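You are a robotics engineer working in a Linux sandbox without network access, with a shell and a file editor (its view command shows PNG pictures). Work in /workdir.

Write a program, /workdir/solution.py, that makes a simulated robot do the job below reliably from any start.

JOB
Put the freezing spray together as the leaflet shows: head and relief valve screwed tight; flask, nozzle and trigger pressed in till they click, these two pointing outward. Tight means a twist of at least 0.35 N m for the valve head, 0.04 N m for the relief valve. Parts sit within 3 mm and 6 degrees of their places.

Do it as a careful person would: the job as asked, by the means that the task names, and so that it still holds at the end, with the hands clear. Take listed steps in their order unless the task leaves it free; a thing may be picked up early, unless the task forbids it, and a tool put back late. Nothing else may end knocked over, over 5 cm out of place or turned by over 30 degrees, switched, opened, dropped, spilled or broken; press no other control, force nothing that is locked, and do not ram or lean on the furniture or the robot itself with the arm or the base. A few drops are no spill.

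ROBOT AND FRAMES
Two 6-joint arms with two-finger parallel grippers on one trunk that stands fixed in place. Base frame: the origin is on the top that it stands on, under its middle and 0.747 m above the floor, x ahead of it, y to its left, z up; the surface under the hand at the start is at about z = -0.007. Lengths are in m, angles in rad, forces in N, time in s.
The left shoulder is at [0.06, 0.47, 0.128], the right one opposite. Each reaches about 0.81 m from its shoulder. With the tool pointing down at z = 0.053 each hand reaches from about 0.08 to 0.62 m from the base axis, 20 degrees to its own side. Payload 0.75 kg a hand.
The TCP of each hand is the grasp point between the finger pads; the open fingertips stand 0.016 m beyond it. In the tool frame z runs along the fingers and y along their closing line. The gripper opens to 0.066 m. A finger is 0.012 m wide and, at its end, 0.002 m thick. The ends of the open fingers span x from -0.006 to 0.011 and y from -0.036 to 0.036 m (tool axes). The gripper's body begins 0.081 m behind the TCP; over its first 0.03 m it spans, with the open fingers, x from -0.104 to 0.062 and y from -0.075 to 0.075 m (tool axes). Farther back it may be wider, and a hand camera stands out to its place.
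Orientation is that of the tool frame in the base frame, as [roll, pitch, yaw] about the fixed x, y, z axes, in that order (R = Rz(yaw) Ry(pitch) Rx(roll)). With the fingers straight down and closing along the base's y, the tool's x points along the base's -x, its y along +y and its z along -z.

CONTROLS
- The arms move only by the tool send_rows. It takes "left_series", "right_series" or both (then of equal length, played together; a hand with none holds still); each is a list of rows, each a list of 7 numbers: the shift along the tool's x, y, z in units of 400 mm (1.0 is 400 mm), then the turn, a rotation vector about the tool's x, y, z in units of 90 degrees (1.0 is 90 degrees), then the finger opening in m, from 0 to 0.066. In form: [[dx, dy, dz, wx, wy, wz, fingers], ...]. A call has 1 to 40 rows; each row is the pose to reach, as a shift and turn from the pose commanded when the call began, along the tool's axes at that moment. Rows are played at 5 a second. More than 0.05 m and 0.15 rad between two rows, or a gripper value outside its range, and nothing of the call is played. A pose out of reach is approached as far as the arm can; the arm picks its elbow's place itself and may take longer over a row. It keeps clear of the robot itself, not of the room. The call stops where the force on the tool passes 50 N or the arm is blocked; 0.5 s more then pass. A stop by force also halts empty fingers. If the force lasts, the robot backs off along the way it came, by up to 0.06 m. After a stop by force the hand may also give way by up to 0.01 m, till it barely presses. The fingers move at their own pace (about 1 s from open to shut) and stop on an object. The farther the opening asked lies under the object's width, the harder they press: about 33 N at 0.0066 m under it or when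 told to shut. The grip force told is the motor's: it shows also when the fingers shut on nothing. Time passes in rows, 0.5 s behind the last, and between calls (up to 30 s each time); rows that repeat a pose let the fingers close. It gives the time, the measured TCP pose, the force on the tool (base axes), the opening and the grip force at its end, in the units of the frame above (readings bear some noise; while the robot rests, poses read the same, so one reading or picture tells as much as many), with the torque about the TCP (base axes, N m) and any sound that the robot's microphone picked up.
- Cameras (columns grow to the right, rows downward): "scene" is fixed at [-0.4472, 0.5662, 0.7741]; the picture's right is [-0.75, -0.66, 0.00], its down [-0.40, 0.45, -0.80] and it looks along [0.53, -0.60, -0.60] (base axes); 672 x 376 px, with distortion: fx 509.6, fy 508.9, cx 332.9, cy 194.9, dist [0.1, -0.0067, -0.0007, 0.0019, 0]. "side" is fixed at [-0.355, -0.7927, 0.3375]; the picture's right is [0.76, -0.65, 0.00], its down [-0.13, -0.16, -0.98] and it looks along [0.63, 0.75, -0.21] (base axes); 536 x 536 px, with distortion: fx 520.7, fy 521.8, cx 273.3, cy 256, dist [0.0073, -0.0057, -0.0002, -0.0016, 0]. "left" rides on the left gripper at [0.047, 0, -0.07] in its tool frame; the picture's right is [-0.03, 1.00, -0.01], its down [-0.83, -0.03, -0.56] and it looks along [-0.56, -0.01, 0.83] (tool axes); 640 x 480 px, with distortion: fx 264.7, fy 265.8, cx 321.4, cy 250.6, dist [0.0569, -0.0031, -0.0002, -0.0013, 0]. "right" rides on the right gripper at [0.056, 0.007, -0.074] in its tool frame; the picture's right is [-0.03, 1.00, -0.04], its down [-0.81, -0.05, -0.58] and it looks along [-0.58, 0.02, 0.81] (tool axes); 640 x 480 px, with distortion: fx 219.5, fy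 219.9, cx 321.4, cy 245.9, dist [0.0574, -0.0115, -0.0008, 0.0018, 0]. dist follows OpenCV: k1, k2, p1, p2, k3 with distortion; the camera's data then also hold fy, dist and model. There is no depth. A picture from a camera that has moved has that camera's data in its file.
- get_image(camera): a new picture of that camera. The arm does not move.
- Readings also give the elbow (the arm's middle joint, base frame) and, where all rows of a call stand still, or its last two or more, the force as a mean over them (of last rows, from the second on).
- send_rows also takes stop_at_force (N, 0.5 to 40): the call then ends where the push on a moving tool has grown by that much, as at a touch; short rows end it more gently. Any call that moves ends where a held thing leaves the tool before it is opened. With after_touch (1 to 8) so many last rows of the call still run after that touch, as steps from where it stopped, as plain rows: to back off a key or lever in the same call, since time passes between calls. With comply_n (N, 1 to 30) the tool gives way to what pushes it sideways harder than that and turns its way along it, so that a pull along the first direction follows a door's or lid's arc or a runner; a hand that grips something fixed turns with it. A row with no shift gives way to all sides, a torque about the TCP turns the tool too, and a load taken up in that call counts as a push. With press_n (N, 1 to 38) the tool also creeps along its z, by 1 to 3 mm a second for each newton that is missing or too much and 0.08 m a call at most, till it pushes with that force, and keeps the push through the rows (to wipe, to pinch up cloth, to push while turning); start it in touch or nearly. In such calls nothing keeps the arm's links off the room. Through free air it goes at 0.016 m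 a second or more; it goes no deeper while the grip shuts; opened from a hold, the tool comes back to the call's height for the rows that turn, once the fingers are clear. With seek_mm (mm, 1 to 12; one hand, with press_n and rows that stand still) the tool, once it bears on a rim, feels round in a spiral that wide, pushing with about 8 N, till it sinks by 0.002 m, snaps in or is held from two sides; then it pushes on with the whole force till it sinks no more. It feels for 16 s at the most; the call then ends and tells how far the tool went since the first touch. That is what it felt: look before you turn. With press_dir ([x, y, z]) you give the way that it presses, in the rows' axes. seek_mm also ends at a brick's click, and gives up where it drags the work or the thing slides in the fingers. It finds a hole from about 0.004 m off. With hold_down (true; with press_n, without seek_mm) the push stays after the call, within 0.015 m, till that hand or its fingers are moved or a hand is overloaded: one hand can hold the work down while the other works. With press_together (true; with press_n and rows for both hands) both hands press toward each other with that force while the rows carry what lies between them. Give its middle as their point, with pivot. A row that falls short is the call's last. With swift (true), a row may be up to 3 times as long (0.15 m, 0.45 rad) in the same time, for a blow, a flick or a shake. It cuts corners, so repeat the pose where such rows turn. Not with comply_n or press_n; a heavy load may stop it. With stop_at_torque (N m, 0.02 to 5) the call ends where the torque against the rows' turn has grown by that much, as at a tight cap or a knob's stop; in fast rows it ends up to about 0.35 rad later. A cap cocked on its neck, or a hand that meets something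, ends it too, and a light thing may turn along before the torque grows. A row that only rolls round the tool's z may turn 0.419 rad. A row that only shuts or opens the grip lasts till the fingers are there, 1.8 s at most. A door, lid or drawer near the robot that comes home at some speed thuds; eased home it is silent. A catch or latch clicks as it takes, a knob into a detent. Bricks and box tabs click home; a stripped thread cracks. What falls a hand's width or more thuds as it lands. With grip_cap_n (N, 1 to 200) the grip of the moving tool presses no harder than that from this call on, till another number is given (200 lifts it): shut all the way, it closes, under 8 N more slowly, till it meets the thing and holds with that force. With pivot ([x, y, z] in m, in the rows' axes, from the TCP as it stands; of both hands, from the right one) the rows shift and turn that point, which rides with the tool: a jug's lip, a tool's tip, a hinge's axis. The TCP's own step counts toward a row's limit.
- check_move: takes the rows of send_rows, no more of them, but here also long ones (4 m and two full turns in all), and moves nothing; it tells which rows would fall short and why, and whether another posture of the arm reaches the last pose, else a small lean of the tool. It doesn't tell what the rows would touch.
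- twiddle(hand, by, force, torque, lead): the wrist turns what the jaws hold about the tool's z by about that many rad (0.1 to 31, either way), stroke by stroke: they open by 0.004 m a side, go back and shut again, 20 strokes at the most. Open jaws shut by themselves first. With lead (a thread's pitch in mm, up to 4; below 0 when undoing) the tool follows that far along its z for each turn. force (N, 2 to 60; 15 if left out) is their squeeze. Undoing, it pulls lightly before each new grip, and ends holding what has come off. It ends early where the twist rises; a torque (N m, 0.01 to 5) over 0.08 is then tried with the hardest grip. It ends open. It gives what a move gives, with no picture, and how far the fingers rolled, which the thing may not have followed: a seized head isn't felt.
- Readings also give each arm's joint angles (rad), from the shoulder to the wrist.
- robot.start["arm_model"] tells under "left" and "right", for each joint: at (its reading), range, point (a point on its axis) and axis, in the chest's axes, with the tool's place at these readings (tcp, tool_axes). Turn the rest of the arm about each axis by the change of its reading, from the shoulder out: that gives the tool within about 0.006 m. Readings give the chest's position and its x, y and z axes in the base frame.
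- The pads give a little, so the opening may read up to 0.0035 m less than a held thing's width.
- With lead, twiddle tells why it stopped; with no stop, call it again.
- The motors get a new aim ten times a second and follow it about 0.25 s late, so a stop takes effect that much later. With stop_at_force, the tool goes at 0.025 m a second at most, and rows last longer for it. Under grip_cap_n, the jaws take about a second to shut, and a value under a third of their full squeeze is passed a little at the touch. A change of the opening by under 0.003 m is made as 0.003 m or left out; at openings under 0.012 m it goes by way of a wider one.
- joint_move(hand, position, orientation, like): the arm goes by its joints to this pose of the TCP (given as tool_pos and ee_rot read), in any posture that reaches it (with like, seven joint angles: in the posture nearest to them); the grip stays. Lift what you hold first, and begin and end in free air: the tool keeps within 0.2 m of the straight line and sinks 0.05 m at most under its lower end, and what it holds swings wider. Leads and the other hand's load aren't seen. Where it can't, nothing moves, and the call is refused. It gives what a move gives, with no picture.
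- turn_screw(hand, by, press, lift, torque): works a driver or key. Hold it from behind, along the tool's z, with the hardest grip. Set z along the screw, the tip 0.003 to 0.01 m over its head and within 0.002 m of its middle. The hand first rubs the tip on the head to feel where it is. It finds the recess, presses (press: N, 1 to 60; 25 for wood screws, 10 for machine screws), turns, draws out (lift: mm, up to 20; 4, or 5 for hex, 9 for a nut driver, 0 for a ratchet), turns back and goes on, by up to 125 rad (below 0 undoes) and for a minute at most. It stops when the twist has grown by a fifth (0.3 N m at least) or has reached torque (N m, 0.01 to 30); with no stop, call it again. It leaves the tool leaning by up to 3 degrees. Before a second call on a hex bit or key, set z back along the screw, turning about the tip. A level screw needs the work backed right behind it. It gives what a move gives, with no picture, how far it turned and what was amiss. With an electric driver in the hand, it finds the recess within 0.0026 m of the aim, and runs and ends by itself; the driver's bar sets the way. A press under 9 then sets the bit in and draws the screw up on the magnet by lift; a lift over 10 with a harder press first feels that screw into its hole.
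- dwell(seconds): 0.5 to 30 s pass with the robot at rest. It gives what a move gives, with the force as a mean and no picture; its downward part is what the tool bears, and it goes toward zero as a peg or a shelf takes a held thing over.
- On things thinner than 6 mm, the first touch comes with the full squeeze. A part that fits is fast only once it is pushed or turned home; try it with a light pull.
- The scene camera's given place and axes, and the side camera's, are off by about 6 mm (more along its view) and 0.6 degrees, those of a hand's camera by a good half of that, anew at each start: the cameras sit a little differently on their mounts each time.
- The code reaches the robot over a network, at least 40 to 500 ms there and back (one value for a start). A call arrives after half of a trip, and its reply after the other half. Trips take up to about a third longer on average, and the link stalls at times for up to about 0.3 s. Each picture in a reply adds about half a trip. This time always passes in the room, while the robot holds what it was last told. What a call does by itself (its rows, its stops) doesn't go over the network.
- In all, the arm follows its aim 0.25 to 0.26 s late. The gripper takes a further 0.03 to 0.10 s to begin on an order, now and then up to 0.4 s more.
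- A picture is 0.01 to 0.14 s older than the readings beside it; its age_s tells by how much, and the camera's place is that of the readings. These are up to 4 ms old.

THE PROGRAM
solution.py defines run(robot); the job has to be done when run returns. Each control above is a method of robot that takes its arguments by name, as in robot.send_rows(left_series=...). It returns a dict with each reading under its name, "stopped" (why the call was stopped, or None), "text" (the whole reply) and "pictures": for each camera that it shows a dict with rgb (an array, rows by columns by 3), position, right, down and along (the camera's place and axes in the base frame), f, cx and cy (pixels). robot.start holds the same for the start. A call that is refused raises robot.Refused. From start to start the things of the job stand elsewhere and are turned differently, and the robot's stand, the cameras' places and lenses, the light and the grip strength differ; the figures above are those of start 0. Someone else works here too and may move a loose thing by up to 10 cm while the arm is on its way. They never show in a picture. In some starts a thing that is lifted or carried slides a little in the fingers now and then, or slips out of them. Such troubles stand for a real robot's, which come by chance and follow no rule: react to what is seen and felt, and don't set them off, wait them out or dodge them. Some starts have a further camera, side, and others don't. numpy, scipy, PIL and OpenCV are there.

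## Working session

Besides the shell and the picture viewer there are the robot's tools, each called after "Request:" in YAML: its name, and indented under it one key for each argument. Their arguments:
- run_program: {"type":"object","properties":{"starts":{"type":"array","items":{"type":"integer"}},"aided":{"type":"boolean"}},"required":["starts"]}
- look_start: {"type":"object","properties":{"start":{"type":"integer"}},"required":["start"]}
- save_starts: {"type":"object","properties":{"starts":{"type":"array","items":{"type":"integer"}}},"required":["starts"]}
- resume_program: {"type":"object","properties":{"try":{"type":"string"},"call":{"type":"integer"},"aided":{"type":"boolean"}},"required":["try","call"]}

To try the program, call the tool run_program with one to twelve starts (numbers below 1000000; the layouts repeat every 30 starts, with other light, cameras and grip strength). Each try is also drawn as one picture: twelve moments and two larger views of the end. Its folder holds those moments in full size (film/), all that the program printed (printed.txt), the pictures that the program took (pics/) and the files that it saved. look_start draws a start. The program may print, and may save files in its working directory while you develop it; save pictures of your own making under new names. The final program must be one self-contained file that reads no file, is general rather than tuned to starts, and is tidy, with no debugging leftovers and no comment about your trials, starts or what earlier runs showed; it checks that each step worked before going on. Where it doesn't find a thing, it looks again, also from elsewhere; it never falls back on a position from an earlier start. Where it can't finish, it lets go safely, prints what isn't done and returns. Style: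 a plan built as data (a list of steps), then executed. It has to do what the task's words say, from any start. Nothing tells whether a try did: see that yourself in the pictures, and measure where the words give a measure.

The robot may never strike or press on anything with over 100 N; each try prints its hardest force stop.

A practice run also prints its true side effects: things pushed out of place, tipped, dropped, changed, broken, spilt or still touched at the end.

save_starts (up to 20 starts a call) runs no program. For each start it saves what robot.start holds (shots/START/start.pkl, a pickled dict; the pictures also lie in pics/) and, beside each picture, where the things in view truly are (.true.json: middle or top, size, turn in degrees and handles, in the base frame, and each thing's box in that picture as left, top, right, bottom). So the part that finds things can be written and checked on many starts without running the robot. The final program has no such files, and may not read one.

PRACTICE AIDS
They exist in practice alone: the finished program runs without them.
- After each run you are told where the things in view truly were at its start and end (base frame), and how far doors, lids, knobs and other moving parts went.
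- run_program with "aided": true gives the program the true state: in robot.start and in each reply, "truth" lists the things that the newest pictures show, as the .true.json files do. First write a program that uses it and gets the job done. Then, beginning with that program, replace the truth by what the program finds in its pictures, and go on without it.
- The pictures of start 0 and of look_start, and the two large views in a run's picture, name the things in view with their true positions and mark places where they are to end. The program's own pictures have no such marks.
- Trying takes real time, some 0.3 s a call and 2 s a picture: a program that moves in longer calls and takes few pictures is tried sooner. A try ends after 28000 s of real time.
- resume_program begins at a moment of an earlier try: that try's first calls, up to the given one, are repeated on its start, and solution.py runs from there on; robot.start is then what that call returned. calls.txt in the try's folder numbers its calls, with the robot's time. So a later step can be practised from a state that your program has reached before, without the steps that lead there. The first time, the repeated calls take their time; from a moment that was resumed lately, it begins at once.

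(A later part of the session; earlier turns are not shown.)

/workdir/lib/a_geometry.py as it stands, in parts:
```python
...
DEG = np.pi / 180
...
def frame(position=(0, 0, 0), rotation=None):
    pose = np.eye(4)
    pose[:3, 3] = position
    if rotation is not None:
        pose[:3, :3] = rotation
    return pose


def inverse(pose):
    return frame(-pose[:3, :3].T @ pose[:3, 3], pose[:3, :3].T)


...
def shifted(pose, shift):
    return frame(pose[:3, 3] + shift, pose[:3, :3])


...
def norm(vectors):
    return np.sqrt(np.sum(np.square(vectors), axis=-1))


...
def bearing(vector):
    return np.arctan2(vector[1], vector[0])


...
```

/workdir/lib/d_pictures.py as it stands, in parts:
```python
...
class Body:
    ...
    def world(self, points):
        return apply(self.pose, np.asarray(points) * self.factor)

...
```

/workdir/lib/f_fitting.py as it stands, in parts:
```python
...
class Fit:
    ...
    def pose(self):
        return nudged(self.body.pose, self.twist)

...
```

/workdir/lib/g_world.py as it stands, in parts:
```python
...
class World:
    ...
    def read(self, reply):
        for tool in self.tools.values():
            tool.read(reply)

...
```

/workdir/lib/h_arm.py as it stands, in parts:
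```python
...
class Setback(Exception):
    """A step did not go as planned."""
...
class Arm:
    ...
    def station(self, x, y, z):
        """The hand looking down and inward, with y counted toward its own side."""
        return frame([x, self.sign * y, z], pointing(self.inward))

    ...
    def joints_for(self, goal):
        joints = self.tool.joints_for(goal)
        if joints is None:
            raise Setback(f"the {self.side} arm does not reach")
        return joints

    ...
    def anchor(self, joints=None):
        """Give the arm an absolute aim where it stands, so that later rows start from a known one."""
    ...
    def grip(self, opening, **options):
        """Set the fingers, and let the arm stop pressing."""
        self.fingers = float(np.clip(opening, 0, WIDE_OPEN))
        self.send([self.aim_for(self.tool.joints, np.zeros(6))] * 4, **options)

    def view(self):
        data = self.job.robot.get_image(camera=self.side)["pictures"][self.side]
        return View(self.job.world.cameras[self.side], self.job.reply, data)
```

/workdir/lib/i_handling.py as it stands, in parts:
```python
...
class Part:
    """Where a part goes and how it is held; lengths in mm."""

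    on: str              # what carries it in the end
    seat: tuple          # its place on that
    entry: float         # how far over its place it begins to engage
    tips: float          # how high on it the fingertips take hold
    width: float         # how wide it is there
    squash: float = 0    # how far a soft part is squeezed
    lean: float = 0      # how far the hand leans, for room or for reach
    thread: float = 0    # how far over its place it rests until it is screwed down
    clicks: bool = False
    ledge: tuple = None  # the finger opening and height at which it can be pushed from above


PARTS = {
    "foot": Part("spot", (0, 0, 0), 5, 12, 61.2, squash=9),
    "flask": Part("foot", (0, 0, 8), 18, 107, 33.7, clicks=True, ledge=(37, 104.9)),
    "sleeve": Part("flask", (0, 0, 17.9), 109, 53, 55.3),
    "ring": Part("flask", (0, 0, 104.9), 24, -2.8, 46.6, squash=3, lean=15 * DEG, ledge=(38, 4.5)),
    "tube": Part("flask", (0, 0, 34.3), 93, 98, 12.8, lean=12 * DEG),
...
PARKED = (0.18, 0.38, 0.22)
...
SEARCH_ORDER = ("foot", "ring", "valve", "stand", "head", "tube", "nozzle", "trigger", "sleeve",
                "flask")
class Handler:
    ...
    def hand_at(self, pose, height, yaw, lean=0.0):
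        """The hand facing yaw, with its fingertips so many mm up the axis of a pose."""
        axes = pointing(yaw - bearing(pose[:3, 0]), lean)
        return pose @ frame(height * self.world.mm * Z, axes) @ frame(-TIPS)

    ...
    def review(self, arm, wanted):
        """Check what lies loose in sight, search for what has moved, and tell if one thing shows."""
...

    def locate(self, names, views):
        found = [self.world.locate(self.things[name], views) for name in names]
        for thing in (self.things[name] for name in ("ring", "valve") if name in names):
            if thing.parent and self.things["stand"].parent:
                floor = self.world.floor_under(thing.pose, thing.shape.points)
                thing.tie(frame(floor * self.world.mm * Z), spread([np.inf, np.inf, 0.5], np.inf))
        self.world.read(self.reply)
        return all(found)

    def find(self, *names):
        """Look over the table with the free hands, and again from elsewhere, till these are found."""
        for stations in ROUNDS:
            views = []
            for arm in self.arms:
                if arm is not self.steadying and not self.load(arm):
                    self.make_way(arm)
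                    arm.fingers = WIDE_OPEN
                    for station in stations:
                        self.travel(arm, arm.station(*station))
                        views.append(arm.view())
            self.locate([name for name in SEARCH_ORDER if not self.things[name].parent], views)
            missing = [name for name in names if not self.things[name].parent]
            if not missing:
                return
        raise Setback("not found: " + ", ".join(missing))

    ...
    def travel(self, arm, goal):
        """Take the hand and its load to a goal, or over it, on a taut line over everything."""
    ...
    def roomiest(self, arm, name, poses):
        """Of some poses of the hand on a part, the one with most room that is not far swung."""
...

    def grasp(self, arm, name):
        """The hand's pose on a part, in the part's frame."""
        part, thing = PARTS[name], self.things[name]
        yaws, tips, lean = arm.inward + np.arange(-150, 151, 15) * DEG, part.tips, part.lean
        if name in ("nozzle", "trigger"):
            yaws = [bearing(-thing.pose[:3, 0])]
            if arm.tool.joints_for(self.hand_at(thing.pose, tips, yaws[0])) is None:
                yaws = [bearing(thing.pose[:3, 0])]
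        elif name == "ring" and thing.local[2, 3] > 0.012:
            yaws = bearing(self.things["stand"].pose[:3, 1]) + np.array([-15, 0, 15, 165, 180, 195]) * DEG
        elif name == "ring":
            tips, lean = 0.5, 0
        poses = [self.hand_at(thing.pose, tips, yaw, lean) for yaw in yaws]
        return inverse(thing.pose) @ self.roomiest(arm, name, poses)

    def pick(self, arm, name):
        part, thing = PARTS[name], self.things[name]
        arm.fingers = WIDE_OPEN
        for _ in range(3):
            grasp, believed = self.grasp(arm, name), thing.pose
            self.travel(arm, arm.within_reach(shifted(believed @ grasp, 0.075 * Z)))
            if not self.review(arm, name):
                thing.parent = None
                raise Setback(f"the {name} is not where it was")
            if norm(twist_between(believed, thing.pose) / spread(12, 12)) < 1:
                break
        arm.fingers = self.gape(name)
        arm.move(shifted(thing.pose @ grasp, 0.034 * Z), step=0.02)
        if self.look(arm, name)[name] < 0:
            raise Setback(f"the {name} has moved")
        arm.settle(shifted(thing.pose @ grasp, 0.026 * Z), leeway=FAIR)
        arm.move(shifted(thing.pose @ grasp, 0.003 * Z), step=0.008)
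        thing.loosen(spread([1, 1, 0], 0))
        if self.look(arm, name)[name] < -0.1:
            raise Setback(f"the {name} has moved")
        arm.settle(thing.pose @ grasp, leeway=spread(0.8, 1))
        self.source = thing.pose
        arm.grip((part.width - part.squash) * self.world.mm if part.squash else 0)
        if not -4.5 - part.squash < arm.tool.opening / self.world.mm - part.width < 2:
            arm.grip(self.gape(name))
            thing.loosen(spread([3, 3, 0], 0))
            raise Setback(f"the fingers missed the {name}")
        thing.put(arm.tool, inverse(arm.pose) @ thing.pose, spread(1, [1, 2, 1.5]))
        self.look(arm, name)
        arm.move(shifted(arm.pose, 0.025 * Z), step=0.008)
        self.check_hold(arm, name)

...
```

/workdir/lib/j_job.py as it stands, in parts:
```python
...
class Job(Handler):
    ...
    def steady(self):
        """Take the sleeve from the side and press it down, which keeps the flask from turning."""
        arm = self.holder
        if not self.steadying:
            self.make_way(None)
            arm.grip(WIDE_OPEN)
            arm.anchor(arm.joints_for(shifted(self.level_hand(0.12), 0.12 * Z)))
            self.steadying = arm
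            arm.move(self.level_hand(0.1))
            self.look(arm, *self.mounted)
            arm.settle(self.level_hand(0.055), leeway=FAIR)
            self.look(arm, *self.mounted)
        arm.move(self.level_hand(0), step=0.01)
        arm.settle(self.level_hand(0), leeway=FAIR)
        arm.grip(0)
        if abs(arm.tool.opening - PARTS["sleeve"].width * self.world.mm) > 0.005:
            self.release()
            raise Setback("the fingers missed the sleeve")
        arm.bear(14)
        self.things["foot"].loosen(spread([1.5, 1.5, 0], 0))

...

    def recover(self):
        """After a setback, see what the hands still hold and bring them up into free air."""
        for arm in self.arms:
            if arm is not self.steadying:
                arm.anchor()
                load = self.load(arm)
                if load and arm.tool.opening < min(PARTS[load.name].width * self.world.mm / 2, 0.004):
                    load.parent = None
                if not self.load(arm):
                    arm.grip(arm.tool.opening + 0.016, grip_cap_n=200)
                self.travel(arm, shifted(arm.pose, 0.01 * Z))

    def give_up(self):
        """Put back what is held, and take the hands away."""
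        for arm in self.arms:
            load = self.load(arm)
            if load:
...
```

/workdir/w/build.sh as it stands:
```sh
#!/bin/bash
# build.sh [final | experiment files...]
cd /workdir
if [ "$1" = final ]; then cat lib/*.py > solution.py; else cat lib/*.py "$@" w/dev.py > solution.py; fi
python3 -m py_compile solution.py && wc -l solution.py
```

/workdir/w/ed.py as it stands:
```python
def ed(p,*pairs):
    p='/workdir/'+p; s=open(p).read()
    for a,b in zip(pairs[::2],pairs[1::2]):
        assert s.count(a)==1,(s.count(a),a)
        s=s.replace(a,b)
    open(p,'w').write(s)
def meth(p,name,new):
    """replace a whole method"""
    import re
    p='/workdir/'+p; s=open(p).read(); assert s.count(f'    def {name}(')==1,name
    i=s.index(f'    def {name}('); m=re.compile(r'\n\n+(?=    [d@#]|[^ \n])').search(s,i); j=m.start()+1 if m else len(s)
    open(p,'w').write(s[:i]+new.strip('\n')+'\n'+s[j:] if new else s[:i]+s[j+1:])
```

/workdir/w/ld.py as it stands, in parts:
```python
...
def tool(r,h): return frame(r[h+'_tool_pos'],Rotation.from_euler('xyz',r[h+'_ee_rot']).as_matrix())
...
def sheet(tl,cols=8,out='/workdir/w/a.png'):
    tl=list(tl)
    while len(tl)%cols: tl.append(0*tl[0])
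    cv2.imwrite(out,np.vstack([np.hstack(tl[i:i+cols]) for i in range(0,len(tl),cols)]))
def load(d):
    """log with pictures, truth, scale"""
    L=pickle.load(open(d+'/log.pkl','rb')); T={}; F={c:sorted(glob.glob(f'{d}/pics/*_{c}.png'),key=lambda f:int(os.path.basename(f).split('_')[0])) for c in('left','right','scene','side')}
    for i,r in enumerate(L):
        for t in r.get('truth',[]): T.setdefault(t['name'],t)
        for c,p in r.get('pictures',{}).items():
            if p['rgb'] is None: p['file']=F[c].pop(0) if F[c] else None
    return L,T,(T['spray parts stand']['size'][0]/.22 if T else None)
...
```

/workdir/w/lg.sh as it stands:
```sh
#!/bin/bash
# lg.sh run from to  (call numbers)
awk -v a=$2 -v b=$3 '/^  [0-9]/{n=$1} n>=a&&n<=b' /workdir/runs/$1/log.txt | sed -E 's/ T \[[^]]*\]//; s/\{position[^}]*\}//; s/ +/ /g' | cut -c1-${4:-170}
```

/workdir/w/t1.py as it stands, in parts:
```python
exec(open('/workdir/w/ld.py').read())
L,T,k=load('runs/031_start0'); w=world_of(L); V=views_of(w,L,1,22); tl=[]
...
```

View /workdir/runs/032_start0/fits0.jpg

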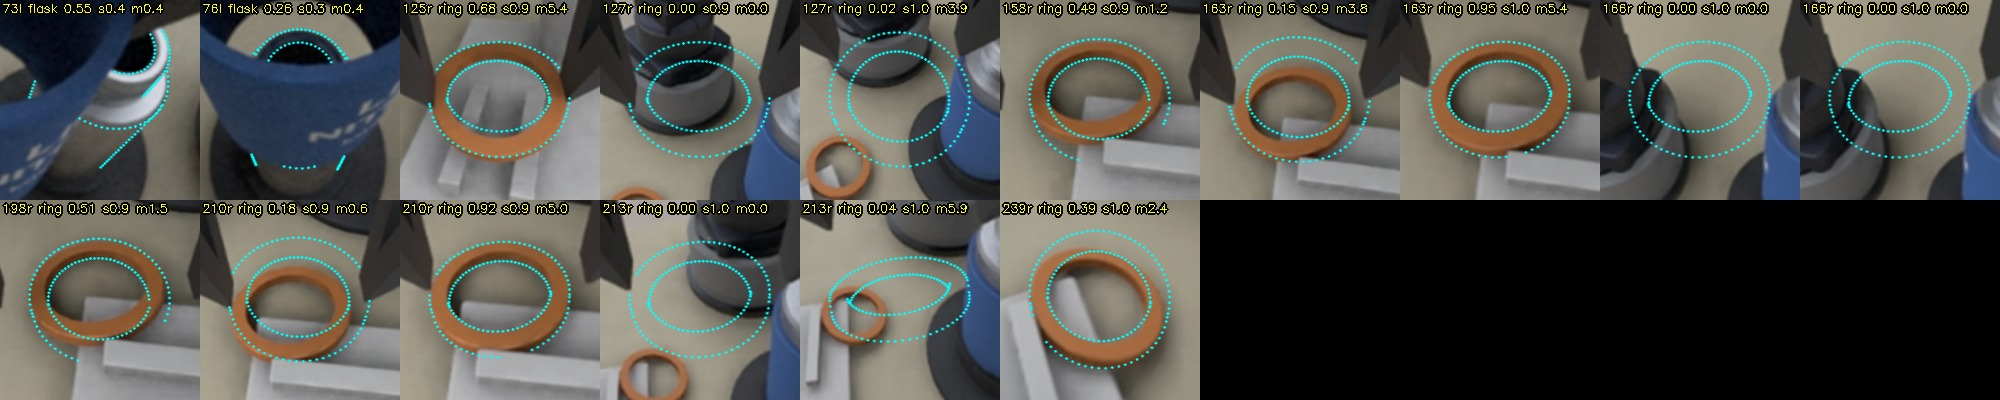

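```bash
cd /workdir && w/lg.sh 032_start0 112 128 | grep -v "fit 112"; echo; w/lg.sh 032_start1 61 100 | grep -v "fit.*\(ring\|stand\|tube\|valve\)"; w/lg.sh 032_start7 25 45 | grep -v "fit.*\(ring\|stand\|tube\|valve\)"
```

```text
 113 t177.2 {right: 4} [ 114. -157.6 57. ] F [0.7, 1.5, 6.3] op62.0 g0.1
 fit 114r ring sup0.97 seen0.82 len341 m1.1 [-0.4 0.5 -0. -0. -0. -0. ]
 115 t178.8 {right: 3} [ 114. -154.5 50.9] F [-1.2, -1.7, 5.9] op62.0 g0.1
 116 t179.9 {right: 2} [ 114.5 -154.4 50.8] F [-1.7, 0.1, 4.4] op62.0 g0.0
 117 t180.9 {right: 2} [ 114.6 -154.7 49.3] F [0.0, -1.2, 5.5] op62.0 g0.0
 118 t182.6 {right: 5} [ 114.2 -155.8 25.5] F [0.0, 2.7, 6.4] op62.0 g0.0
 fit 119r ring sup0.99 seen0.82 len378 m0.5 [-0.3 -0.1 -0.2 -0. 0. -0. ]
 120 t183.9 {right: 2} [ 113.6 -154.7 22.2] F [-1.0, -7.1, 4.9] op62.0 g0.1
 121 t184.9 {right: 2} [ 114.7 -154.8 23. ] F [0.8, -2.9, -8.2] op62.0 g0.1
 122 t186.3 {right: 4} [ 115. -154.7 23.1] F [0.8, -10.3, -2.2] op43.2 g0.0
 fit 123r ring sup0.98 seen0.69 len328 m1.9 [ 0.9 0.4 -1.4 -0.1 -2.3 0.1]
 124 t188.5 {right: 6} [ 115.3 -154.9 45. ] F [2.0, 0.3, -10.3] op43.2 g0.0
 fit 125r ring sup0.68 seen0.91 len437 m5.4 [-1.3 -0. -3.2 0.6 -4.4 0. ]
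in hand ring swing -85 [1.9 0.3 3.2] [-8.4 0.1] op -3.0
 126 t194.8 {right: 26} [121.3 -82.3 160.9] F [-3.7, -13.6, -5.9] op43.2 g0.1
 fit 127r ring sup0.00 seen0.91 len438 m0.0 [0. 0. 0. 0. 0. 0.]
 fit 127r ring sup0.02 seen1.00 len554 m3.9 [11.3 -8.6 -6.4 4.2 5.6 -0. ]
true ring[ 99. 25.5 -102.9]y135t0
## Setback (lay the seal ring round the neck): the ring does not show in the fingers
== None recover call 127 real 259 k 0.991
 128 t196.0 joint_movel [178.5 383. 217. ] F [0.5, 0.3, 1.1] op65.6 g0.0

 62 t129.6 {left: 4} [ 92.9 193.7 59.9] F [0.5, -1.2, 7.1] op66.0 g0.0
 fit 63l foot sup0.82 seen0.99 len1325 m0.3 [ 0.1 0.2 0. 0. -0. -0. ]
 64 t131.0 {left: 3} [ 92.8 194.3 52.9] F [0.5, -0.7, 7.2] op66.0 g0.0
 65 t132.6 {left: 5} [ 92.9 194.9 30. ] F [0.0, -0.4, 8.0] op66.0 g0.1
 fit 66l foot sup0.83 seen0.96 len1466 m0.7 [-0. 0.5 -0.2 -0.1 0.1 0. ]
 67 t133.9 {left: 2} [ 93.1 194.8 27. ] F [0.1, 6.2, 5.4] op66.0 g0.0
 68 t135.3 {left: 4} [ 92.9 194.8 27.1] F [0.2, -4.2, 0.9] op50.2 g14.2
 fit 69l foot sup0.22 seen0.87 len1323 m1.5 [ 0.8 -0.5 -0.9 1.1 -0.7 -0. ]
 70 t137.5 {left: 6} [ 92.1 196.6 45.2] F [0.9, 3.2, -2.5] op48.8 g6.2 stopped in row 4 (left hand): the held thing left the tool; the commanded pose is now the measured 
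## Setback (stand the foot where both hands reach it): stopped in row 4 (left hand): the held thing left the tool; the commanded pose is now the measured one
== None recover call 70 real 174 k 0.970
 71 t138.3 joint_movel [ 92.1 196.6 45.2] F [-1.1, 2.6, -2.2] op48.8 g5.5
 72 t140.1 {left: 6} [ 92.1 198.2 52.1] F [-0.5, -1.4, -14.0] op48.8 g6.2
 73 t140.9 joint_mover [ 173.2 -376.1 221.6] F [-0.3, 0.7, 0.4] op66.0 g0.0
 74 t142.3 {right: 4, grip_cap_n: 200} [ 173.2 -376.1 221.6] F [0.0, 0.4, 1.1] op66.0 g0.0
 75 t144.1 {right: 6} [ 173.2 -376.8 229.6] F [-7.1, -1.4, -8.6] op66.0 g0.0
== 1 set_foot call 75 real 181 k 0.970
 76 t146.9 {left: 11} [179.8 375.1 221.3] F [2.7, -3.8, -9.7] op48.8 g6.3
 77 t151.5 {left: 18} [125. 5. 46.4] F [-2.5, 18.5, -2.1] op48.8 g5.2
 78 t152.7 {left: 3} [125.1 4.8 38.8] F [0.2, -2.2, 5.1] op48.8 g6.4
 fit 79l foot sup0.24 seen0.86 len1321 m1.6 [ 0.2 -0.4 -1.5 1.2 -0.1 0. ]
 fit 79l foot sup0.28 seen0.84 len1330 m1.6 [ 0.3 -2. -3.4 1. -2.4 0.1]
## Setback (stand the foot where both hands reach it): the foot does not show in the fingers
== None recover call 79 real 192 k 0.970
 80 t154.1 joint_movel [125.2 4.9 38.8] F [-0.6, 0.2, -2.5] op48.8 g6.0
 81 t155.9 {left: 6} [125. 5.6 43.1] F [-0.2, -2.6, -12.2] op48.8 g6.0
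 82 t156.7 joint_mover [ 173.2 -376.9 229.6] F [1.0, 1.1, 2.0] op66.0 g0.0
 83 t158.1 {right: 4, grip_cap_n: 200} [ 173.2 -376.9 229.6] F [0.6, 0.5, 2.7] op66.0 g0.0
 84 t159.9 {right: 6} [ 173.6 -377.6 238.8] F [-7.3, -1.6, -9.4] op66.0 g0.0
== None give_up call 84 real 199 k 0.970
 85 t163.5 {left: 15} [ 91.5 196.6 54. ] F [3.4, -14.9, -4.6] op48.8 g5.8
 86 t164.5 {left: 2} [ 91.3 196.8 49.4] F [-0.3, -0.9, 5.6] op48.8 g6.0
 87 t165.5 {left: 2} [ 91.9 195.2 45.1] F [-2.6, 7.0, 2.3] op48.8 g6.3
 88 t166.5 {left: 2} [ 92.5 196. 40.8] F [-0.2, -1.4, 6.1] op48.8 g5.8
 89 t167.5 {left: 2} [ 92.4 195.7 36. ] F [-0.8, -1.6, 6.3] op48.8 g5.4
 90 t168.5 {left: 2} [ 92.5 195.7 30.8] F [-0.8, -1.0, 6.1] op48.8 g6.2
 91 t169.5 {left: 2} [ 92.4 195.8 27.7] F [-0.9, -0.3, 11.7] op48.8 g6.0
 92 t170.5 {left: 2} [ 92.3 195.6 27.2] F [-1.3, 4.6, 21.8] op49.2 g6.6
 93 t171.5 {left: 2} [ 92.5 195.3 26.1] F [-1.9, 1.8, 21.9] op49.2 g7.0
 94 t172.5 {left: 2} [ 92.6 195.2 26. ] F [-2.3, 10.1, 17.0] op49.2 g6.4
 95 t173.5 {left: 2} [ 92.6 195.2 25.9] F [-1.6, 0.6, 20.9] op49.2 g6.5
sink left -1.2 False
 96 t174.9 {left: 4} [ 92. 196.4 23.1] F [0.0, -9.6, -3.5] op66.0 g0.0
 97 t176.5 {left: 5} [ 91.8 196.8 46.9] F [0.5, -1.4, -11.2] op66.0 g0.1
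 98 t179.9 {left: 14} [180.4 374.8 220.3] F [1.7, -3.4, -7.6] op66.0 g0.1
## Not done: stand the foot where both hands reach it; press the flask into the foot; slide the sleeve over the flask; lay the seal ring round the neck; hang the dip tube
## 99 calls, 219 s, cpu 54 s
 25 t73.1 {right: 5} [150.2 -95.1 59.3] F [-0.2, 2.6, 5.5] op66.0 g0.1
 fit 26r foot sup0.89 seen1.00 len1302 m0.6 [-0. -0.1 -0.2 -0. 0.1 0. ]
 27 t74.8 {right: 3} [150.3 -95.4 49.9] F [-0.3, 2.2, 5.4] op66.0 g0.1
 28 t76.5 {right: 5} [150.2 -96.3 25.7] F [-0.4, 2.5, 5.2] op66.0 g0.2
 fit 29r foot sup0.84 seen0.96 len1445 m1.1 [ 0.2 -0.3 -0.6 0.1 0. 0. ]
 30 t78.0 {right: 2} [150.4 -96. 22.4] F [-1.3, -5.4, 4.3] op66.0 g0.0
 31 t80.1 {right: 4} [150.3 -95.8 22.9] F [0.8, -2.4, -0.3] op49.9 g5.8 stopped in row 4 (right hand): the held thing left the tool; the commanded pose is now the measure
## Setback (stand the foot where both hands reach it): stopped in row 4 (right hand): the held thing left the tool; the commanded pose is now the measured one
== None recover call 31 real 117 k 0.930
 32 t81.0 joint_movel [178.4 381.3 216.7] F [2.6, -4.6, 4.9] op66.0 g0.1
 33 t82.5 {left: 4, grip_cap_n: 200} [178.4 381.3 216.7] F [2.6, -3.9, 5.2] op66.0 g0.1
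 34 t84.5 {left: 6} [177.5 382.5 224.5] F [-6.9, 3.3, -10.7] op66.0 g0.0
 35 t85.4 joint_mover [150.2 -95.8 22.9] F [-0.8, -2.8, -1.3] op49.9 g5.4
 36 t87.1 {right: 4, grip_cap_n: 200} [150.6 -95.9 22.9] F [-0.2, 1.0, -0.3] op65.7 g0.1
 37 t88.8 {right: 5} [150.7 -95.7 48.3] F [-1.9, 0.1, -8.9] op65.7 g0.1
 38 t90.8 {right: 6} [150.6 -96.6 48.3] F [-0.2, -2.3, -1.7] op65.7 g0.0
== 1 set_foot call 38 real 127 k 0.930
 39 t94.5 {right: 15} [ 183.4 -377.3 220.8] F [0.7, 1.7, -5.8] op65.7 g0.0
 40 t98.6 {right: 15} [151.6 -97.5 99.2] F [-2.3, -11.7, 0.4] op65.7 g0.0
 fit 41r foot sup0.91 seen1.00 len1035 m1.0 [-0.5 0.3 0.5 -0.2 0.1 -0. ]
 fit 41r nozzle sup0.74 seen0.94 len120 m0.4 [ 0.3 0.5 -0.1 -0.1 0. -0.1]
 fit 41r trigger sup0.87 seen0.69 len133 m0.7 [ 0.4 -0.1 0.2 0.2 -0.3 0.4]
 42 t101.2 {right: 5} [150.3 -95.9 57.3] F [1.3, 1.6, 6.3] op65.7 g0.1
 fit 43r foot sup0.88 seen1.00 len1304 m0.7 [ 0.1 -0.3 -0.1 -0. 0. -0. ]
 44 t102.8 {right: 3} [150.4 -96.3 50.2] F [0.1, 2.8, 7.1] op65.7 g0.2
 45 t104.5 {right: 5} [150.5 -95.8 27.8] F [0.0, 3.4, 5.7] op65.7 g0.1
 fit 46r foot sup0.86 seen0.96 len1435 m0.9 [-0.1 -0.2 -0.2 0.1 0.1 0. ]
```

```bash
cd /workdir && cat > w/pv.py <<'E'
# pv.py run cols crop(1/0) n...   pictures by log index
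exec(open('/workdir/w/ld.py').read())
L,_,_=load('/workdir/runs/'+sys.argv[1]); cols=int(sys.argv[2]); crop=float(sys.argv[3]); tl=[]
for n in sys.argv[4:]:
    if ':' in n: r,n=n.split(':'); L=load('/workdir/runs/'+r)[0]
    im=cv2.imread(list(L[int(n)]['pictures'].values())[-1]['file'])[::-1,::-1]; w,h=int(320*crop),int(240*crop); cy=min(280,480-h)
    im=cv2.resize((255*(im[cy-h:cy+h,320-w:320+w]/255)**.75).astype(np.uint8),(480,360),interpolation=cv2.INTER_AREA if crop>.75 else cv2.INTER_CUBIC); cv2.putText(im,n,(5,18),0,.55,(0,255,255),1); tl.append(im)
sheet(tl,cols)
E
python3 w/pv.py 032_start1 4 .7 66 69 79 35 032_start0:119 123 125 158
```

```text
(no output)
```

View /workdir/w/a.png

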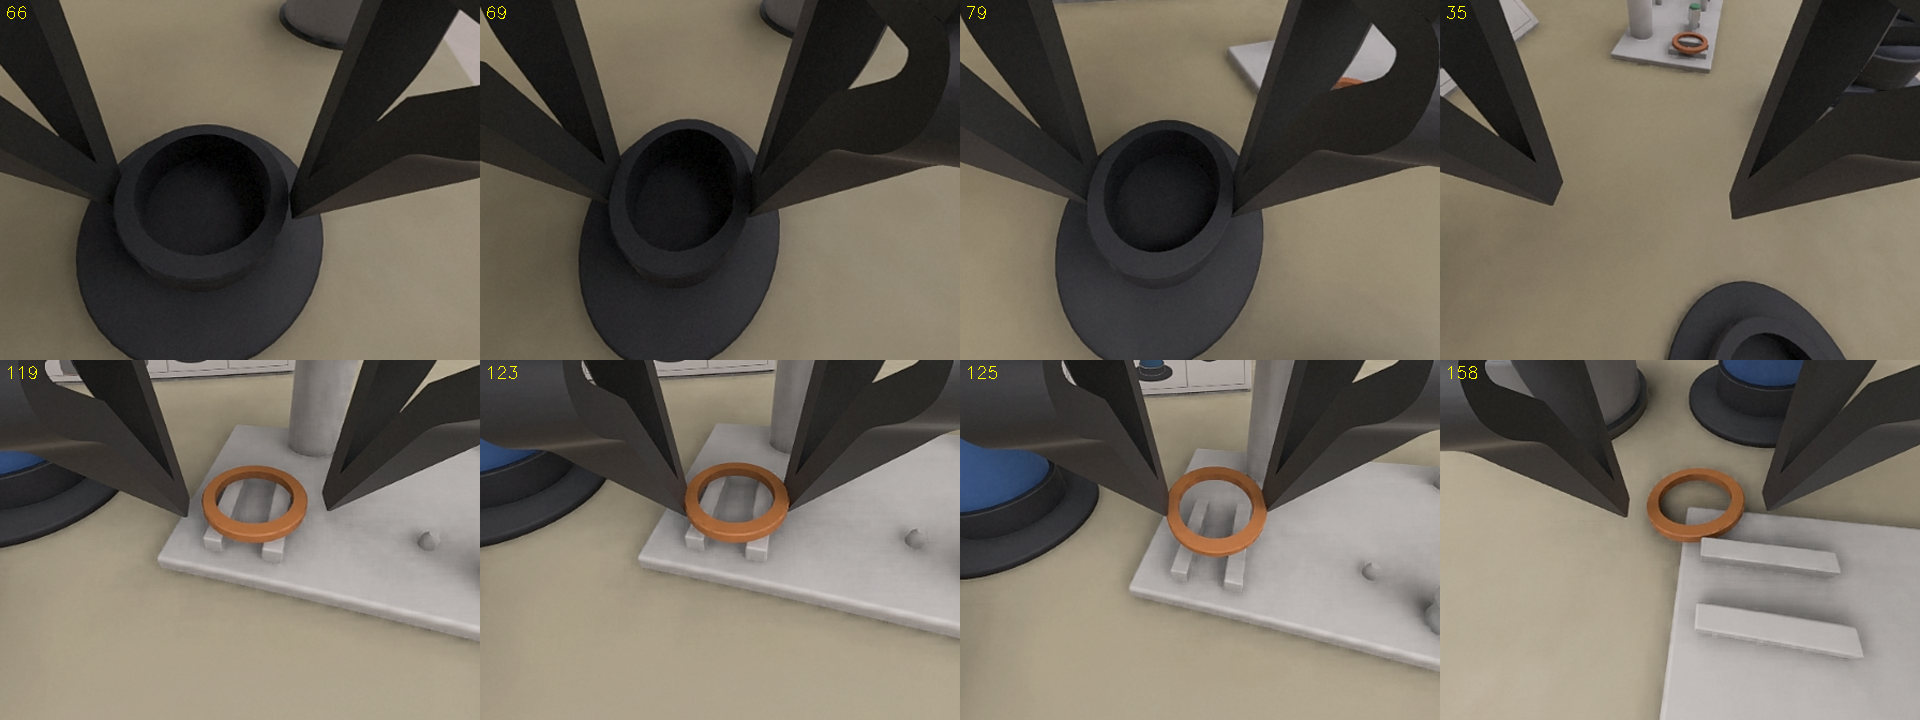

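```bash
cd /workdir && export OMP_NUM_THREADS=1 OPENBLAS_NUM_THREADS=1 && cat > /tmp/e.py <<'E'
exec(open('/workdir/w/ed.py').read())
ed('lib/i_handling.py','''    squash: float = 0    # how far a soft part is squeezed
''','''    wall: float = 0      # the radius of the wall by which a soft part is taken
''','5, 12, 61.2, squash=9)','5, 12, 6.4, wall=27.4)','24, -2.8, 46.6, squash=3, lean=15 * DEG,','22, 0.3, 5.9, wall=20.4,',
'''        arm.grip((part.width - part.squash) * self.world.mm if part.squash else 0)
        if not -4.5 - part.squash <''','''        arm.grip(0)
        if not -4.5 <''',
'''            if not self.review(arm, name):
                thing.parent = None
                raise Setback(f"the {name} is not where it was")
''','''            if not self.review(arm, name):
                self.lose(name)
''','''< 0:
            raise Setback(f"the {name} has moved")''','''< 0:
            self.lose(name)''','''< -0.1:
            raise Setback(f"the {name} has moved")''','''< -0.1:
            self.lose(name)''',
'''    def locate(self, names''','''    def lose(self, name):
        self.things[name].parent = None
        raise Setback(f"the {name} is not where it was")

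    def lost(self):
        return [name for name in SEARCH_ORDER if not self.things[name].parent]

    def locate(self, names''','self.locate([name for name in SEARCH_ORDER if not self.things[name].parent], views)','self.locate(self.lost(), views)')
meth('lib/i_handling.py','grasp','''
    def grasp(self, arm, name):
        """The hand's pose on a part, in the part's frame."""
        part, thing = PARTS[name], self.things[name]
        yaws = arm.inward + np.arange(-150, 151, 15) * DEG
        if name in ("nozzle", "trigger"):
            yaws = [bearing(-thing.pose[:3, 0])]
            if arm.tool.joints_for(self.hand_at(thing.pose, part.tips, yaws[0])) is None:
                yaws = [bearing(thing.pose[:3, 0])]
        poses = [self.hand_at(thing.pose, part.tips, yaw, part.lean) @ frame(wall * self.world.mm * Y)
                 for yaw in yaws for wall in {part.wall, -part.wall}]
        return inverse(thing.pose) @ self.roomiest(arm, name, poses)
''')
meth('lib/j_job.py','recover','''
    def recover(self):
        """After a setback, bring the hands up into free air and look for what is lost."""
        for arm in self.arms:
            if arm is self.steadying or self.parked(arm):
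                continue
            arm.anchor()
            load = self.load(arm)
            if load and arm.tool.opening < min(PARTS[load.name].width * self.world.mm / 3, 0.004):
                load.parent = None
            if not self.load(arm):
                arm.grip(max(arm.fingers, arm.tool.opening + 0.012 * (not arm.fingers)), grip_cap_n=200)
            self.travel(arm, shifted(arm.pose, max(0.17 - arm.pose[2, 3], 0.01) * Z))
            if self.lost():
                self.locate(self.lost(), [arm.view()])
''')
meth('lib/i_handling.py','park','''
    def parked(self, arm):
        return norm((arm.pose - arm.station(*PARKED))[:3, 3]) < 0.03

    def park(self, arm):
        if not self.parked(arm):
            self.travel(arm, arm.station(*PARKED))
''')
E
python3 /tmp/e.py; w/build.sh
```

```text
1942 solution.py
```

Request:
run_program:
  starts: [0,1,7]
  aided: true

```text
start 0: the program ran to its end; ended at 264 s after 182 calls; force stops 0; side effects: none; picture: runs/033_start0/film.png
truly, at the start (base frame, m): spray foot middle [0.134, -0.01, 0.006], turned -97.0 degrees; insulating sleeve middle [0.205, 0.312, 0.031], turned -121.0 degrees; seal ring middle [0.104, -0.141, 0.011]; dip tube middle [0.171, -0.178, 0.057], turned -103.0 degrees; spray flask middle [0.213, 0.189, 0.056], turned -133.0 degrees; valve head middle [0.148, 0.131, 0.018], turned -88.0 degrees; relief valve middle [0.07, -0.227, 0.017], turned -145.0 degrees; spray nozzle middle [0.074, -0.296, 0.041], turned -100.0 degrees; spray trigger middle [0.15, -0.296, 0.037], turned 80.0 degrees; drying beads tub middle [0.449, -0.695, 0.038], turned -134.0 degrees; spray parts stand middle [0.123, -0.22, 0.045], turned -100.0 degrees
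truly, at the end (base frame, m): spray foot middle [0.134, -0.01, 0.006], turned -97.0 degrees; insulating sleeve middle [0.134, -0.011, 0.056], turned -62.0 degrees; seal ring middle [0.115, -0.133, 0.011]; dip tube middle [0.176, -0.169, 0.057], turned -104.0 degrees; spray flask middle [0.134, -0.01, 0.065], turned -135.0 degrees; valve head middle [0.148, 0.131, 0.018], turned -88.0 degrees; relief valve middle [0.075, -0.215, 0.017], turned -146.0 degrees; spray nozzle middle [0.077, -0.285, 0.041], turned -101.0 degrees; spray trigger middle [0.152, -0.287, 0.037], turned 79.0 degrees; spray parts stand middle [0.127, -0.21, 0.045], turned -101.0 degrees
Setback (lay the seal ring round the neck): the fingers missed the ring
Setback (lay the seal ring round the neck): the fingers missed the ring
Setback (lay the seal ring round the neck): the fingers missed the ring
Setback (lay the seal ring round the neck): the fingers missed the ring
Not done: lay the seal ring round the neck; hang the dip tube into the flask; set the valve head on the neck; hold the spray steady; screw the valve head tight; turn the pegs clear of the holding hand; screw the relief valve on tight; press the trigger on, pointing outward; press the nozzle on, pointing outward; check that the valve head is still tight; clear the hands and check the spray
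183 calls, 366 s, cpu 55 s

start 1: the program ran to its end; ended at 143 s after 72 calls; force stops 0; side effects: none; picture: runs/033_start1/film.png
truly, at the start (base frame, m): spray foot middle [0.159, 0.143, 0.011], turned -103.0 degrees; insulating sleeve middle [0.232, 0.305, 0.034], turned -83.0 degrees; seal ring middle [0.138, -0.112, 0.015]; dip tube middle [0.205, -0.143, 0.061], turned 33.0 degrees; spray flask middle [0.318, 0.161, 0.06], turned -113.0 degrees; valve head middle [0.161, 0.309, 0.022], turned -108.0 degrees; relief valve middle [0.134, -0.172, 0.021], turned 35.0 degrees; spray nozzle middle [0.115, -0.262, 0.045], turned -98.0 degrees; spray trigger middle [0.189, -0.259, 0.041], turned 82.0 degrees; leaflet middle [0.47, 0.034, 0.128], turned -98.0 degrees; spray parts stand middle [0.16, -0.186, 0.048], turned -98.0 degrees; drying beads tub middle [0.427, -0.572, 0.035], turned -159.0 degrees
truly, at the end (base frame, m): spray foot middle [0.158, 0.145, 0.011], turned -106.0 degrees; insulating sleeve middle [0.232, 0.305, 0.034], turned -83.0 degrees; seal ring middle [0.138, -0.112, 0.015]; dip tube middle [0.205, -0.143, 0.061], turned 33.0 degrees; spray flask middle [0.318, 0.161, 0.06], turned -113.0 degrees; valve head middle [0.161, 0.309, 0.022], turned -108.0 degrees; relief valve middle [0.134, -0.172, 0.021], turned 35.0 degrees; spray nozzle middle [0.115, -0.262, 0.045], turned -98.0 degrees; spray trigger middle [0.189, -0.259, 0.041], turned 82.0 degrees; spray parts stand middle [0.16, -0.186, 0.048], turned -98.0 degrees; drying beads tub middle [0.427, -0.572, 0.035], turned -159.0 degrees
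Setback (stand the foot where both hands reach it): the foot does not show in the fingers
Setback (stand the foot where both hands reach it): the foot does not show in the fingers
Setback (stand the foot where both hands reach it): the foot does not show in the fingers
Setback (stand the foot where both hands reach it): the foot does not show in the fingers
Not done: stand the foot where both hands reach it; press the flask into the foot; slide the sleeve over the flask; lay the seal ring round the neck; hang the dip tube into the flask; set the valve head on the neck; hold the spray steady; screw the valve head tight; turn the pegs clear of the holding hand; screw the relief valve on tight; press the trigger on, pointing outward; press the nozzle on, pointing outward; check that the valve head is still tight; clear the hands and check the spray
73 calls, 207 s, cpu 51 s

start 7: the program ran to its end; ended at 149 s after 70 calls; force stops 0; side effects: none; picture: runs/033_start7/film.png
truly, at the start (base frame, m): spray foot middle [0.154, -0.103, 0.009], turned 90.0 degrees; insulating sleeve middle [0.202, -0.357, 0.032], turned 133.0 degrees; seal ring middle [0.165, 0.04, 0.013]; dip tube middle [0.094, 0.063, 0.057], turned 171.0 degrees; spray flask middle [0.108, -0.245, 0.056], turned 113.0 degrees; valve head middle [0.216, -0.256, 0.019], turned 126.0 degrees; relief valve middle [0.146, 0.087, 0.019], turned -108.0 degrees; spray nozzle middle [0.159, 0.19, 0.042], turned 92.0 degrees; spray trigger middle [0.091, 0.188, 0.036], turned -86.0 degrees; spray parts stand middle [0.13, 0.111, 0.045], turned 92.0 degrees
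truly, at the end (base frame, m): spray foot middle [0.154, -0.103, 0.009], turned 91.0 degrees; insulating sleeve middle [0.202, -0.357, 0.032], turned 133.0 degrees; seal ring middle [0.165, 0.04, 0.013]; dip tube middle [0.094, 0.063, 0.057], turned 171.0 degrees; spray flask middle [0.108, -0.245, 0.056], turned 113.0 degrees; valve head middle [0.216, -0.256, 0.019], turned 126.0 degrees; relief valve middle [0.146, 0.087, 0.019], turned -108.0 degrees; spray nozzle middle [0.159, 0.19, 0.042], turned 92.0 degrees; spray trigger middle [0.091, 0.188, 0.036], turned -86.0 degrees; spray parts stand middle [0.13, 0.111, 0.045], turned 92.0 degrees
Setback (stand the foot where both hands reach it): the foot does not show in the fingers
Setback (stand the foot where both hands reach it): the foot does not show in the fingers
Setback (stand the foot where both hands reach it): the foot does not show in the fingers
Setback (stand the foot where both hands reach it): the foot does not show in the fingers
Not done: stand the foot where both hands reach it; press the flask into the foot; slide the sleeve over the flask; lay the seal ring round the neck; hang the dip tube into the flask; set the valve head on the neck; hold the spray steady; screw the valve head tight; turn the pegs clear of the holding hand; screw the relief valve on tight; press the trigger on, pointing outward; press the nozzle on, pointing outward; check that the valve head is still tight; clear the hands and check the spray
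71 calls, 216 s, cpu 48 s
```

```bash
cd /workdir && w/lg.sh 033_start0 108 130 | grep -v "fit.*\(foot\|stand\|tube\|valve\|nozz\|trig\|head\)"; echo; w/lg.sh 033_start1 28 42 | grep -v "fit.*\(ring\|stand\|tube\|valve\)"; w/lg.sh 033_start7 28 38 | grep -v "fit.*\(ring\|stand\|tube\|valve\)"
```

```text
 108 t166.2 {left: 8} [139. -14.8 159.6] F [-0.9, 2.9, -9.7] op65.6 g0.1
 109 t169.5 {left: 13} [121.8 78.3 169.5] F [2.8, -18.6, 4.3] op65.6 g0.1
 fit 110l flask sup0.84 seen0.69 len368 m0.6 [-0. 0.4 0.5 0. -0. -0. ]
 fit 110l sleeve sup0.75 seen0.56 len314 m0.7 [ 0.1 -0.6 0.7 0.4 -0. -0. ]
true sleeve[0.7 0.7 0.2]y73t0
== 4 mount ring call 110 real 248 k 0.993
 111 t173.6 {left: 14} [174.5 380.8 217. ] F [5.6, -6.6, 5.1] op65.6 g0.0
 112 t177.3 {right: 15} [ 98.3 -174.2 99.2] F [-0.8, -11.4, -1.0] op66.0 g0.1
 fit 113r ring sup0.89 seen0.84 len294 m1.0 [-0.8 1.8 0.5 0.1 0. 0. ]
 114 t179.7 {right: 5} [ 99.4 -171.7 58.7] F [1.1, 1.0, 6.8] op21.6 g0.0
 fit 115r ring sup0.93 seen0.89 len373 m0.9 [ 0.4 -0.2 0.7 0.1 0. -0. ]
 116 t181.2 {right: 3} [ 99.3 -171.5 51.8] F [-1.0, 1.8, 7.3] op21.6 g0.1
 117 t182.2 {right: 2} [ 99.6 -169.8 51.8] F [0.6, 2.1, 2.6] op21.6 g0.0
 118 t183.8 {right: 5} [ 98.9 -170.2 27.9] F [-1.6, 1.8, 7.1] op21.6 g0.0
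 fit 119r ring sup0.99 seen0.66 len340 m0.2 [ 0.2 -0. 0. -0. -0. -0. ]
 120 t185.1 {right: 2} [ 99.6 -170.2 26. ] F [-1.0, -8.0, 5.0] op21.6 g0.0
 121 t186.6 {right: 4} [ 99.6 -169.5 26.6] F [-0.8, -10.2, 0.0] op0.0 g31.3
 122 t188.4 {right: 4} [ 100.3 -169.8 26.7] F [0.1, 0.6, -0.2] op22.0 g0.1
true ring[113.1 76.4 -96.9]y135t0
## Setback (lay the seal ring round the neck): the fingers missed the ring
== None recover call 122 real 271 k 0.993
 123 t189.2 joint_mover {} [ 100.3 -169.8 26.7] F [1.4, 1.0, 0.6] op22.0 g0.0
 124 t190.7 {right: 4, grip_cap_n: 200} [ 100.3 -169.8 26.7] F [0.3, -0.2, -0.2] op22.0 g0.0
 125 t192.1 {right: 4} [ 100.6 -170.6 41.5] F [0.4, 0.1, -11.1] op22.0 g0.1
 126 t193.9 {right: 6} [ 97.9 -168.5 165.7] F [1.1, 1.8, -8.7] op22.0 g0.1
== 4 mount ring call 126 real 275 k 0.993
 127 t195.9 {right: 6} [ 99.9 -169.6 100.7] F [-1.9, 2.0, 6.6] op65.6 g0.1
 fit 128r ring sup0.93 seen1.00 len352 m1.6 [ 3.9 -3.1 0.6 0.1 0.1 0. ]
 129 t198.2 {right: 5} [ 102.2 -172.6 58. ] F [-1.4, 1.6, 7.1] op22.0 g0.0
 fit 130r ring sup0.97 seen0.91 len385 m0.7 [ 0.3 -0.2 0.4 0.1 0. 0. ]

 28 t72.8 {left: 5} [180.2 136.9 32.3] F [0.3, -3.1, 6.4] op22.1 g0.0
 fit 29l foot sup0.68 seen0.78 len1240 m0.7 [-0. -0.1 -0.3 -0.1 -0.1 -0. ]
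 30 t74.1 {left: 2} [181.2 135.8 28.4] F [-0.3, 0.2, 5.8] op22.1 g0.0
 31 t75.1 {left: 2} [181.1 135.6 27.9] F [-2.3, 4.1, 2.4] op22.1 g0.0
 32 t76.1 {left: 2} [181.1 137.3 28. ] F [-0.2, 1.1, -0.6] op22.1 g0.1
 33 t77.1 {left: 2} [181.1 137.3 28. ] F [-1.5, 5.9, -1.0] op22.1 g0.1
 34 t78.2 {left: 2} [180.5 136.6 26.9] F [-2.2, 4.2, 6.0] op22.1 g0.2
 35 t79.6 {left: 4} [180.6 136.8 26.4] F [0.6, -1.6, 1.1] op4.6 g33.2
 fit 36l foot sup0.13 seen0.70 len1225 m1.4 [-0.3 1.2 -0.3 -1.3 -0. -0. ]
 37 t81.9 {left: 6} [180.5 139. 46. ] F [-0.1, -1.6, -12.6] op4.0 g32.9
 fit 38l foot sup0.15 seen0.66 len1171 m2.3 [-1.3 1.8 -0.4 -2.4 0.7 -0. ]
 fit 38l foot sup0.20 seen0.68 len1091 m2.4 [ -1.3 3.2 -10.8 4.1 1. 0.1]
## Setback (stand the foot where both hands reach it): the foot does not show in the fingers
== None recover call 38 real 132 k 0.970
 39 t83.2 joint_movel {} [180.4 139. 45.9] F [-2.3, 3.9, -3.3] op4.0 g32.8
 40 t85.0 {left: 6} [178.9 139.8 169.1] F [1.7, -3.4, -10.9] op4.0 g33.5
== 1 set_foot call 40 real 136 k 0.970
 41 t87.6 {left: 10} [180.8 375.1 220.4] F [5.8, -9.0, 3.1] op4.0 g32.4
 42 t92.2 {left: 18} [147.8 -1.4 44.6] F [-2.2, 18.2, -2.8] op4.0 g33.0
 28 t76.5 {right: 5} [176.1 -95.9 24.7] F [2.3, 2.1, 5.4] op22.6 g0.1
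 fit 29r foot sup0.82 seen0.80 len1335 m1.2 [-0.1 -0.5 -0.3 0.1 -0.1 0. ]
 30 t78.0 {right: 2} [176.5 -95.5 22.8] F [-0.6, -4.5, 4.4] op22.6 g0.0
 31 t79.5 {right: 4} [176.6 -95.4 22.9] F [1.3, 0.0, 0.1] op4.3 g32.4
 fit 32r foot sup0.14 seen0.71 len1299 m2.2 [ 0.4 -0.9 -1.5 2.3 0.8 0.1]
 33 t81.9 {right: 6} [176. -95.9 44.4] F [0.2, -0.4, -10.4] op4.3 g33.3
 fit 34r foot sup0.13 seen0.71 len1300 m2.0 [ 0.4 -1.6 -1.5 0.9 0.8 0. ]
 fit 34r foot sup0.24 seen0.74 len1035 m5.1 [ 0.5 2.5 -24.6 -7.7 3.1 -0.9]
## Setback (stand the foot where both hands reach it): the foot does not show in the fingers
== None recover call 34 real 131 k 0.931
 35 t83.4 joint_mover {} [176.2 -96. 44.4] F [-0.6, -2.1, -2.0] op4.3 g32.9
 36 t85.4 {right: 6} [175.7 -94.8 168.1] F [-1.2, 0.5, -9.4] op4.3 g32.9
== 1 set_foot call 36 real 135 k 0.931
 37 t88.9 {right: 14} [ 180.9 -376.2 219.7] F [6.7, 6.7, 3.5] op4.3 g33.6
 38 t93.1 {right: 16} [120.4 -65.5 39.2] F [-0.9, -13.0, -0.9] op4.3 g33.3
```

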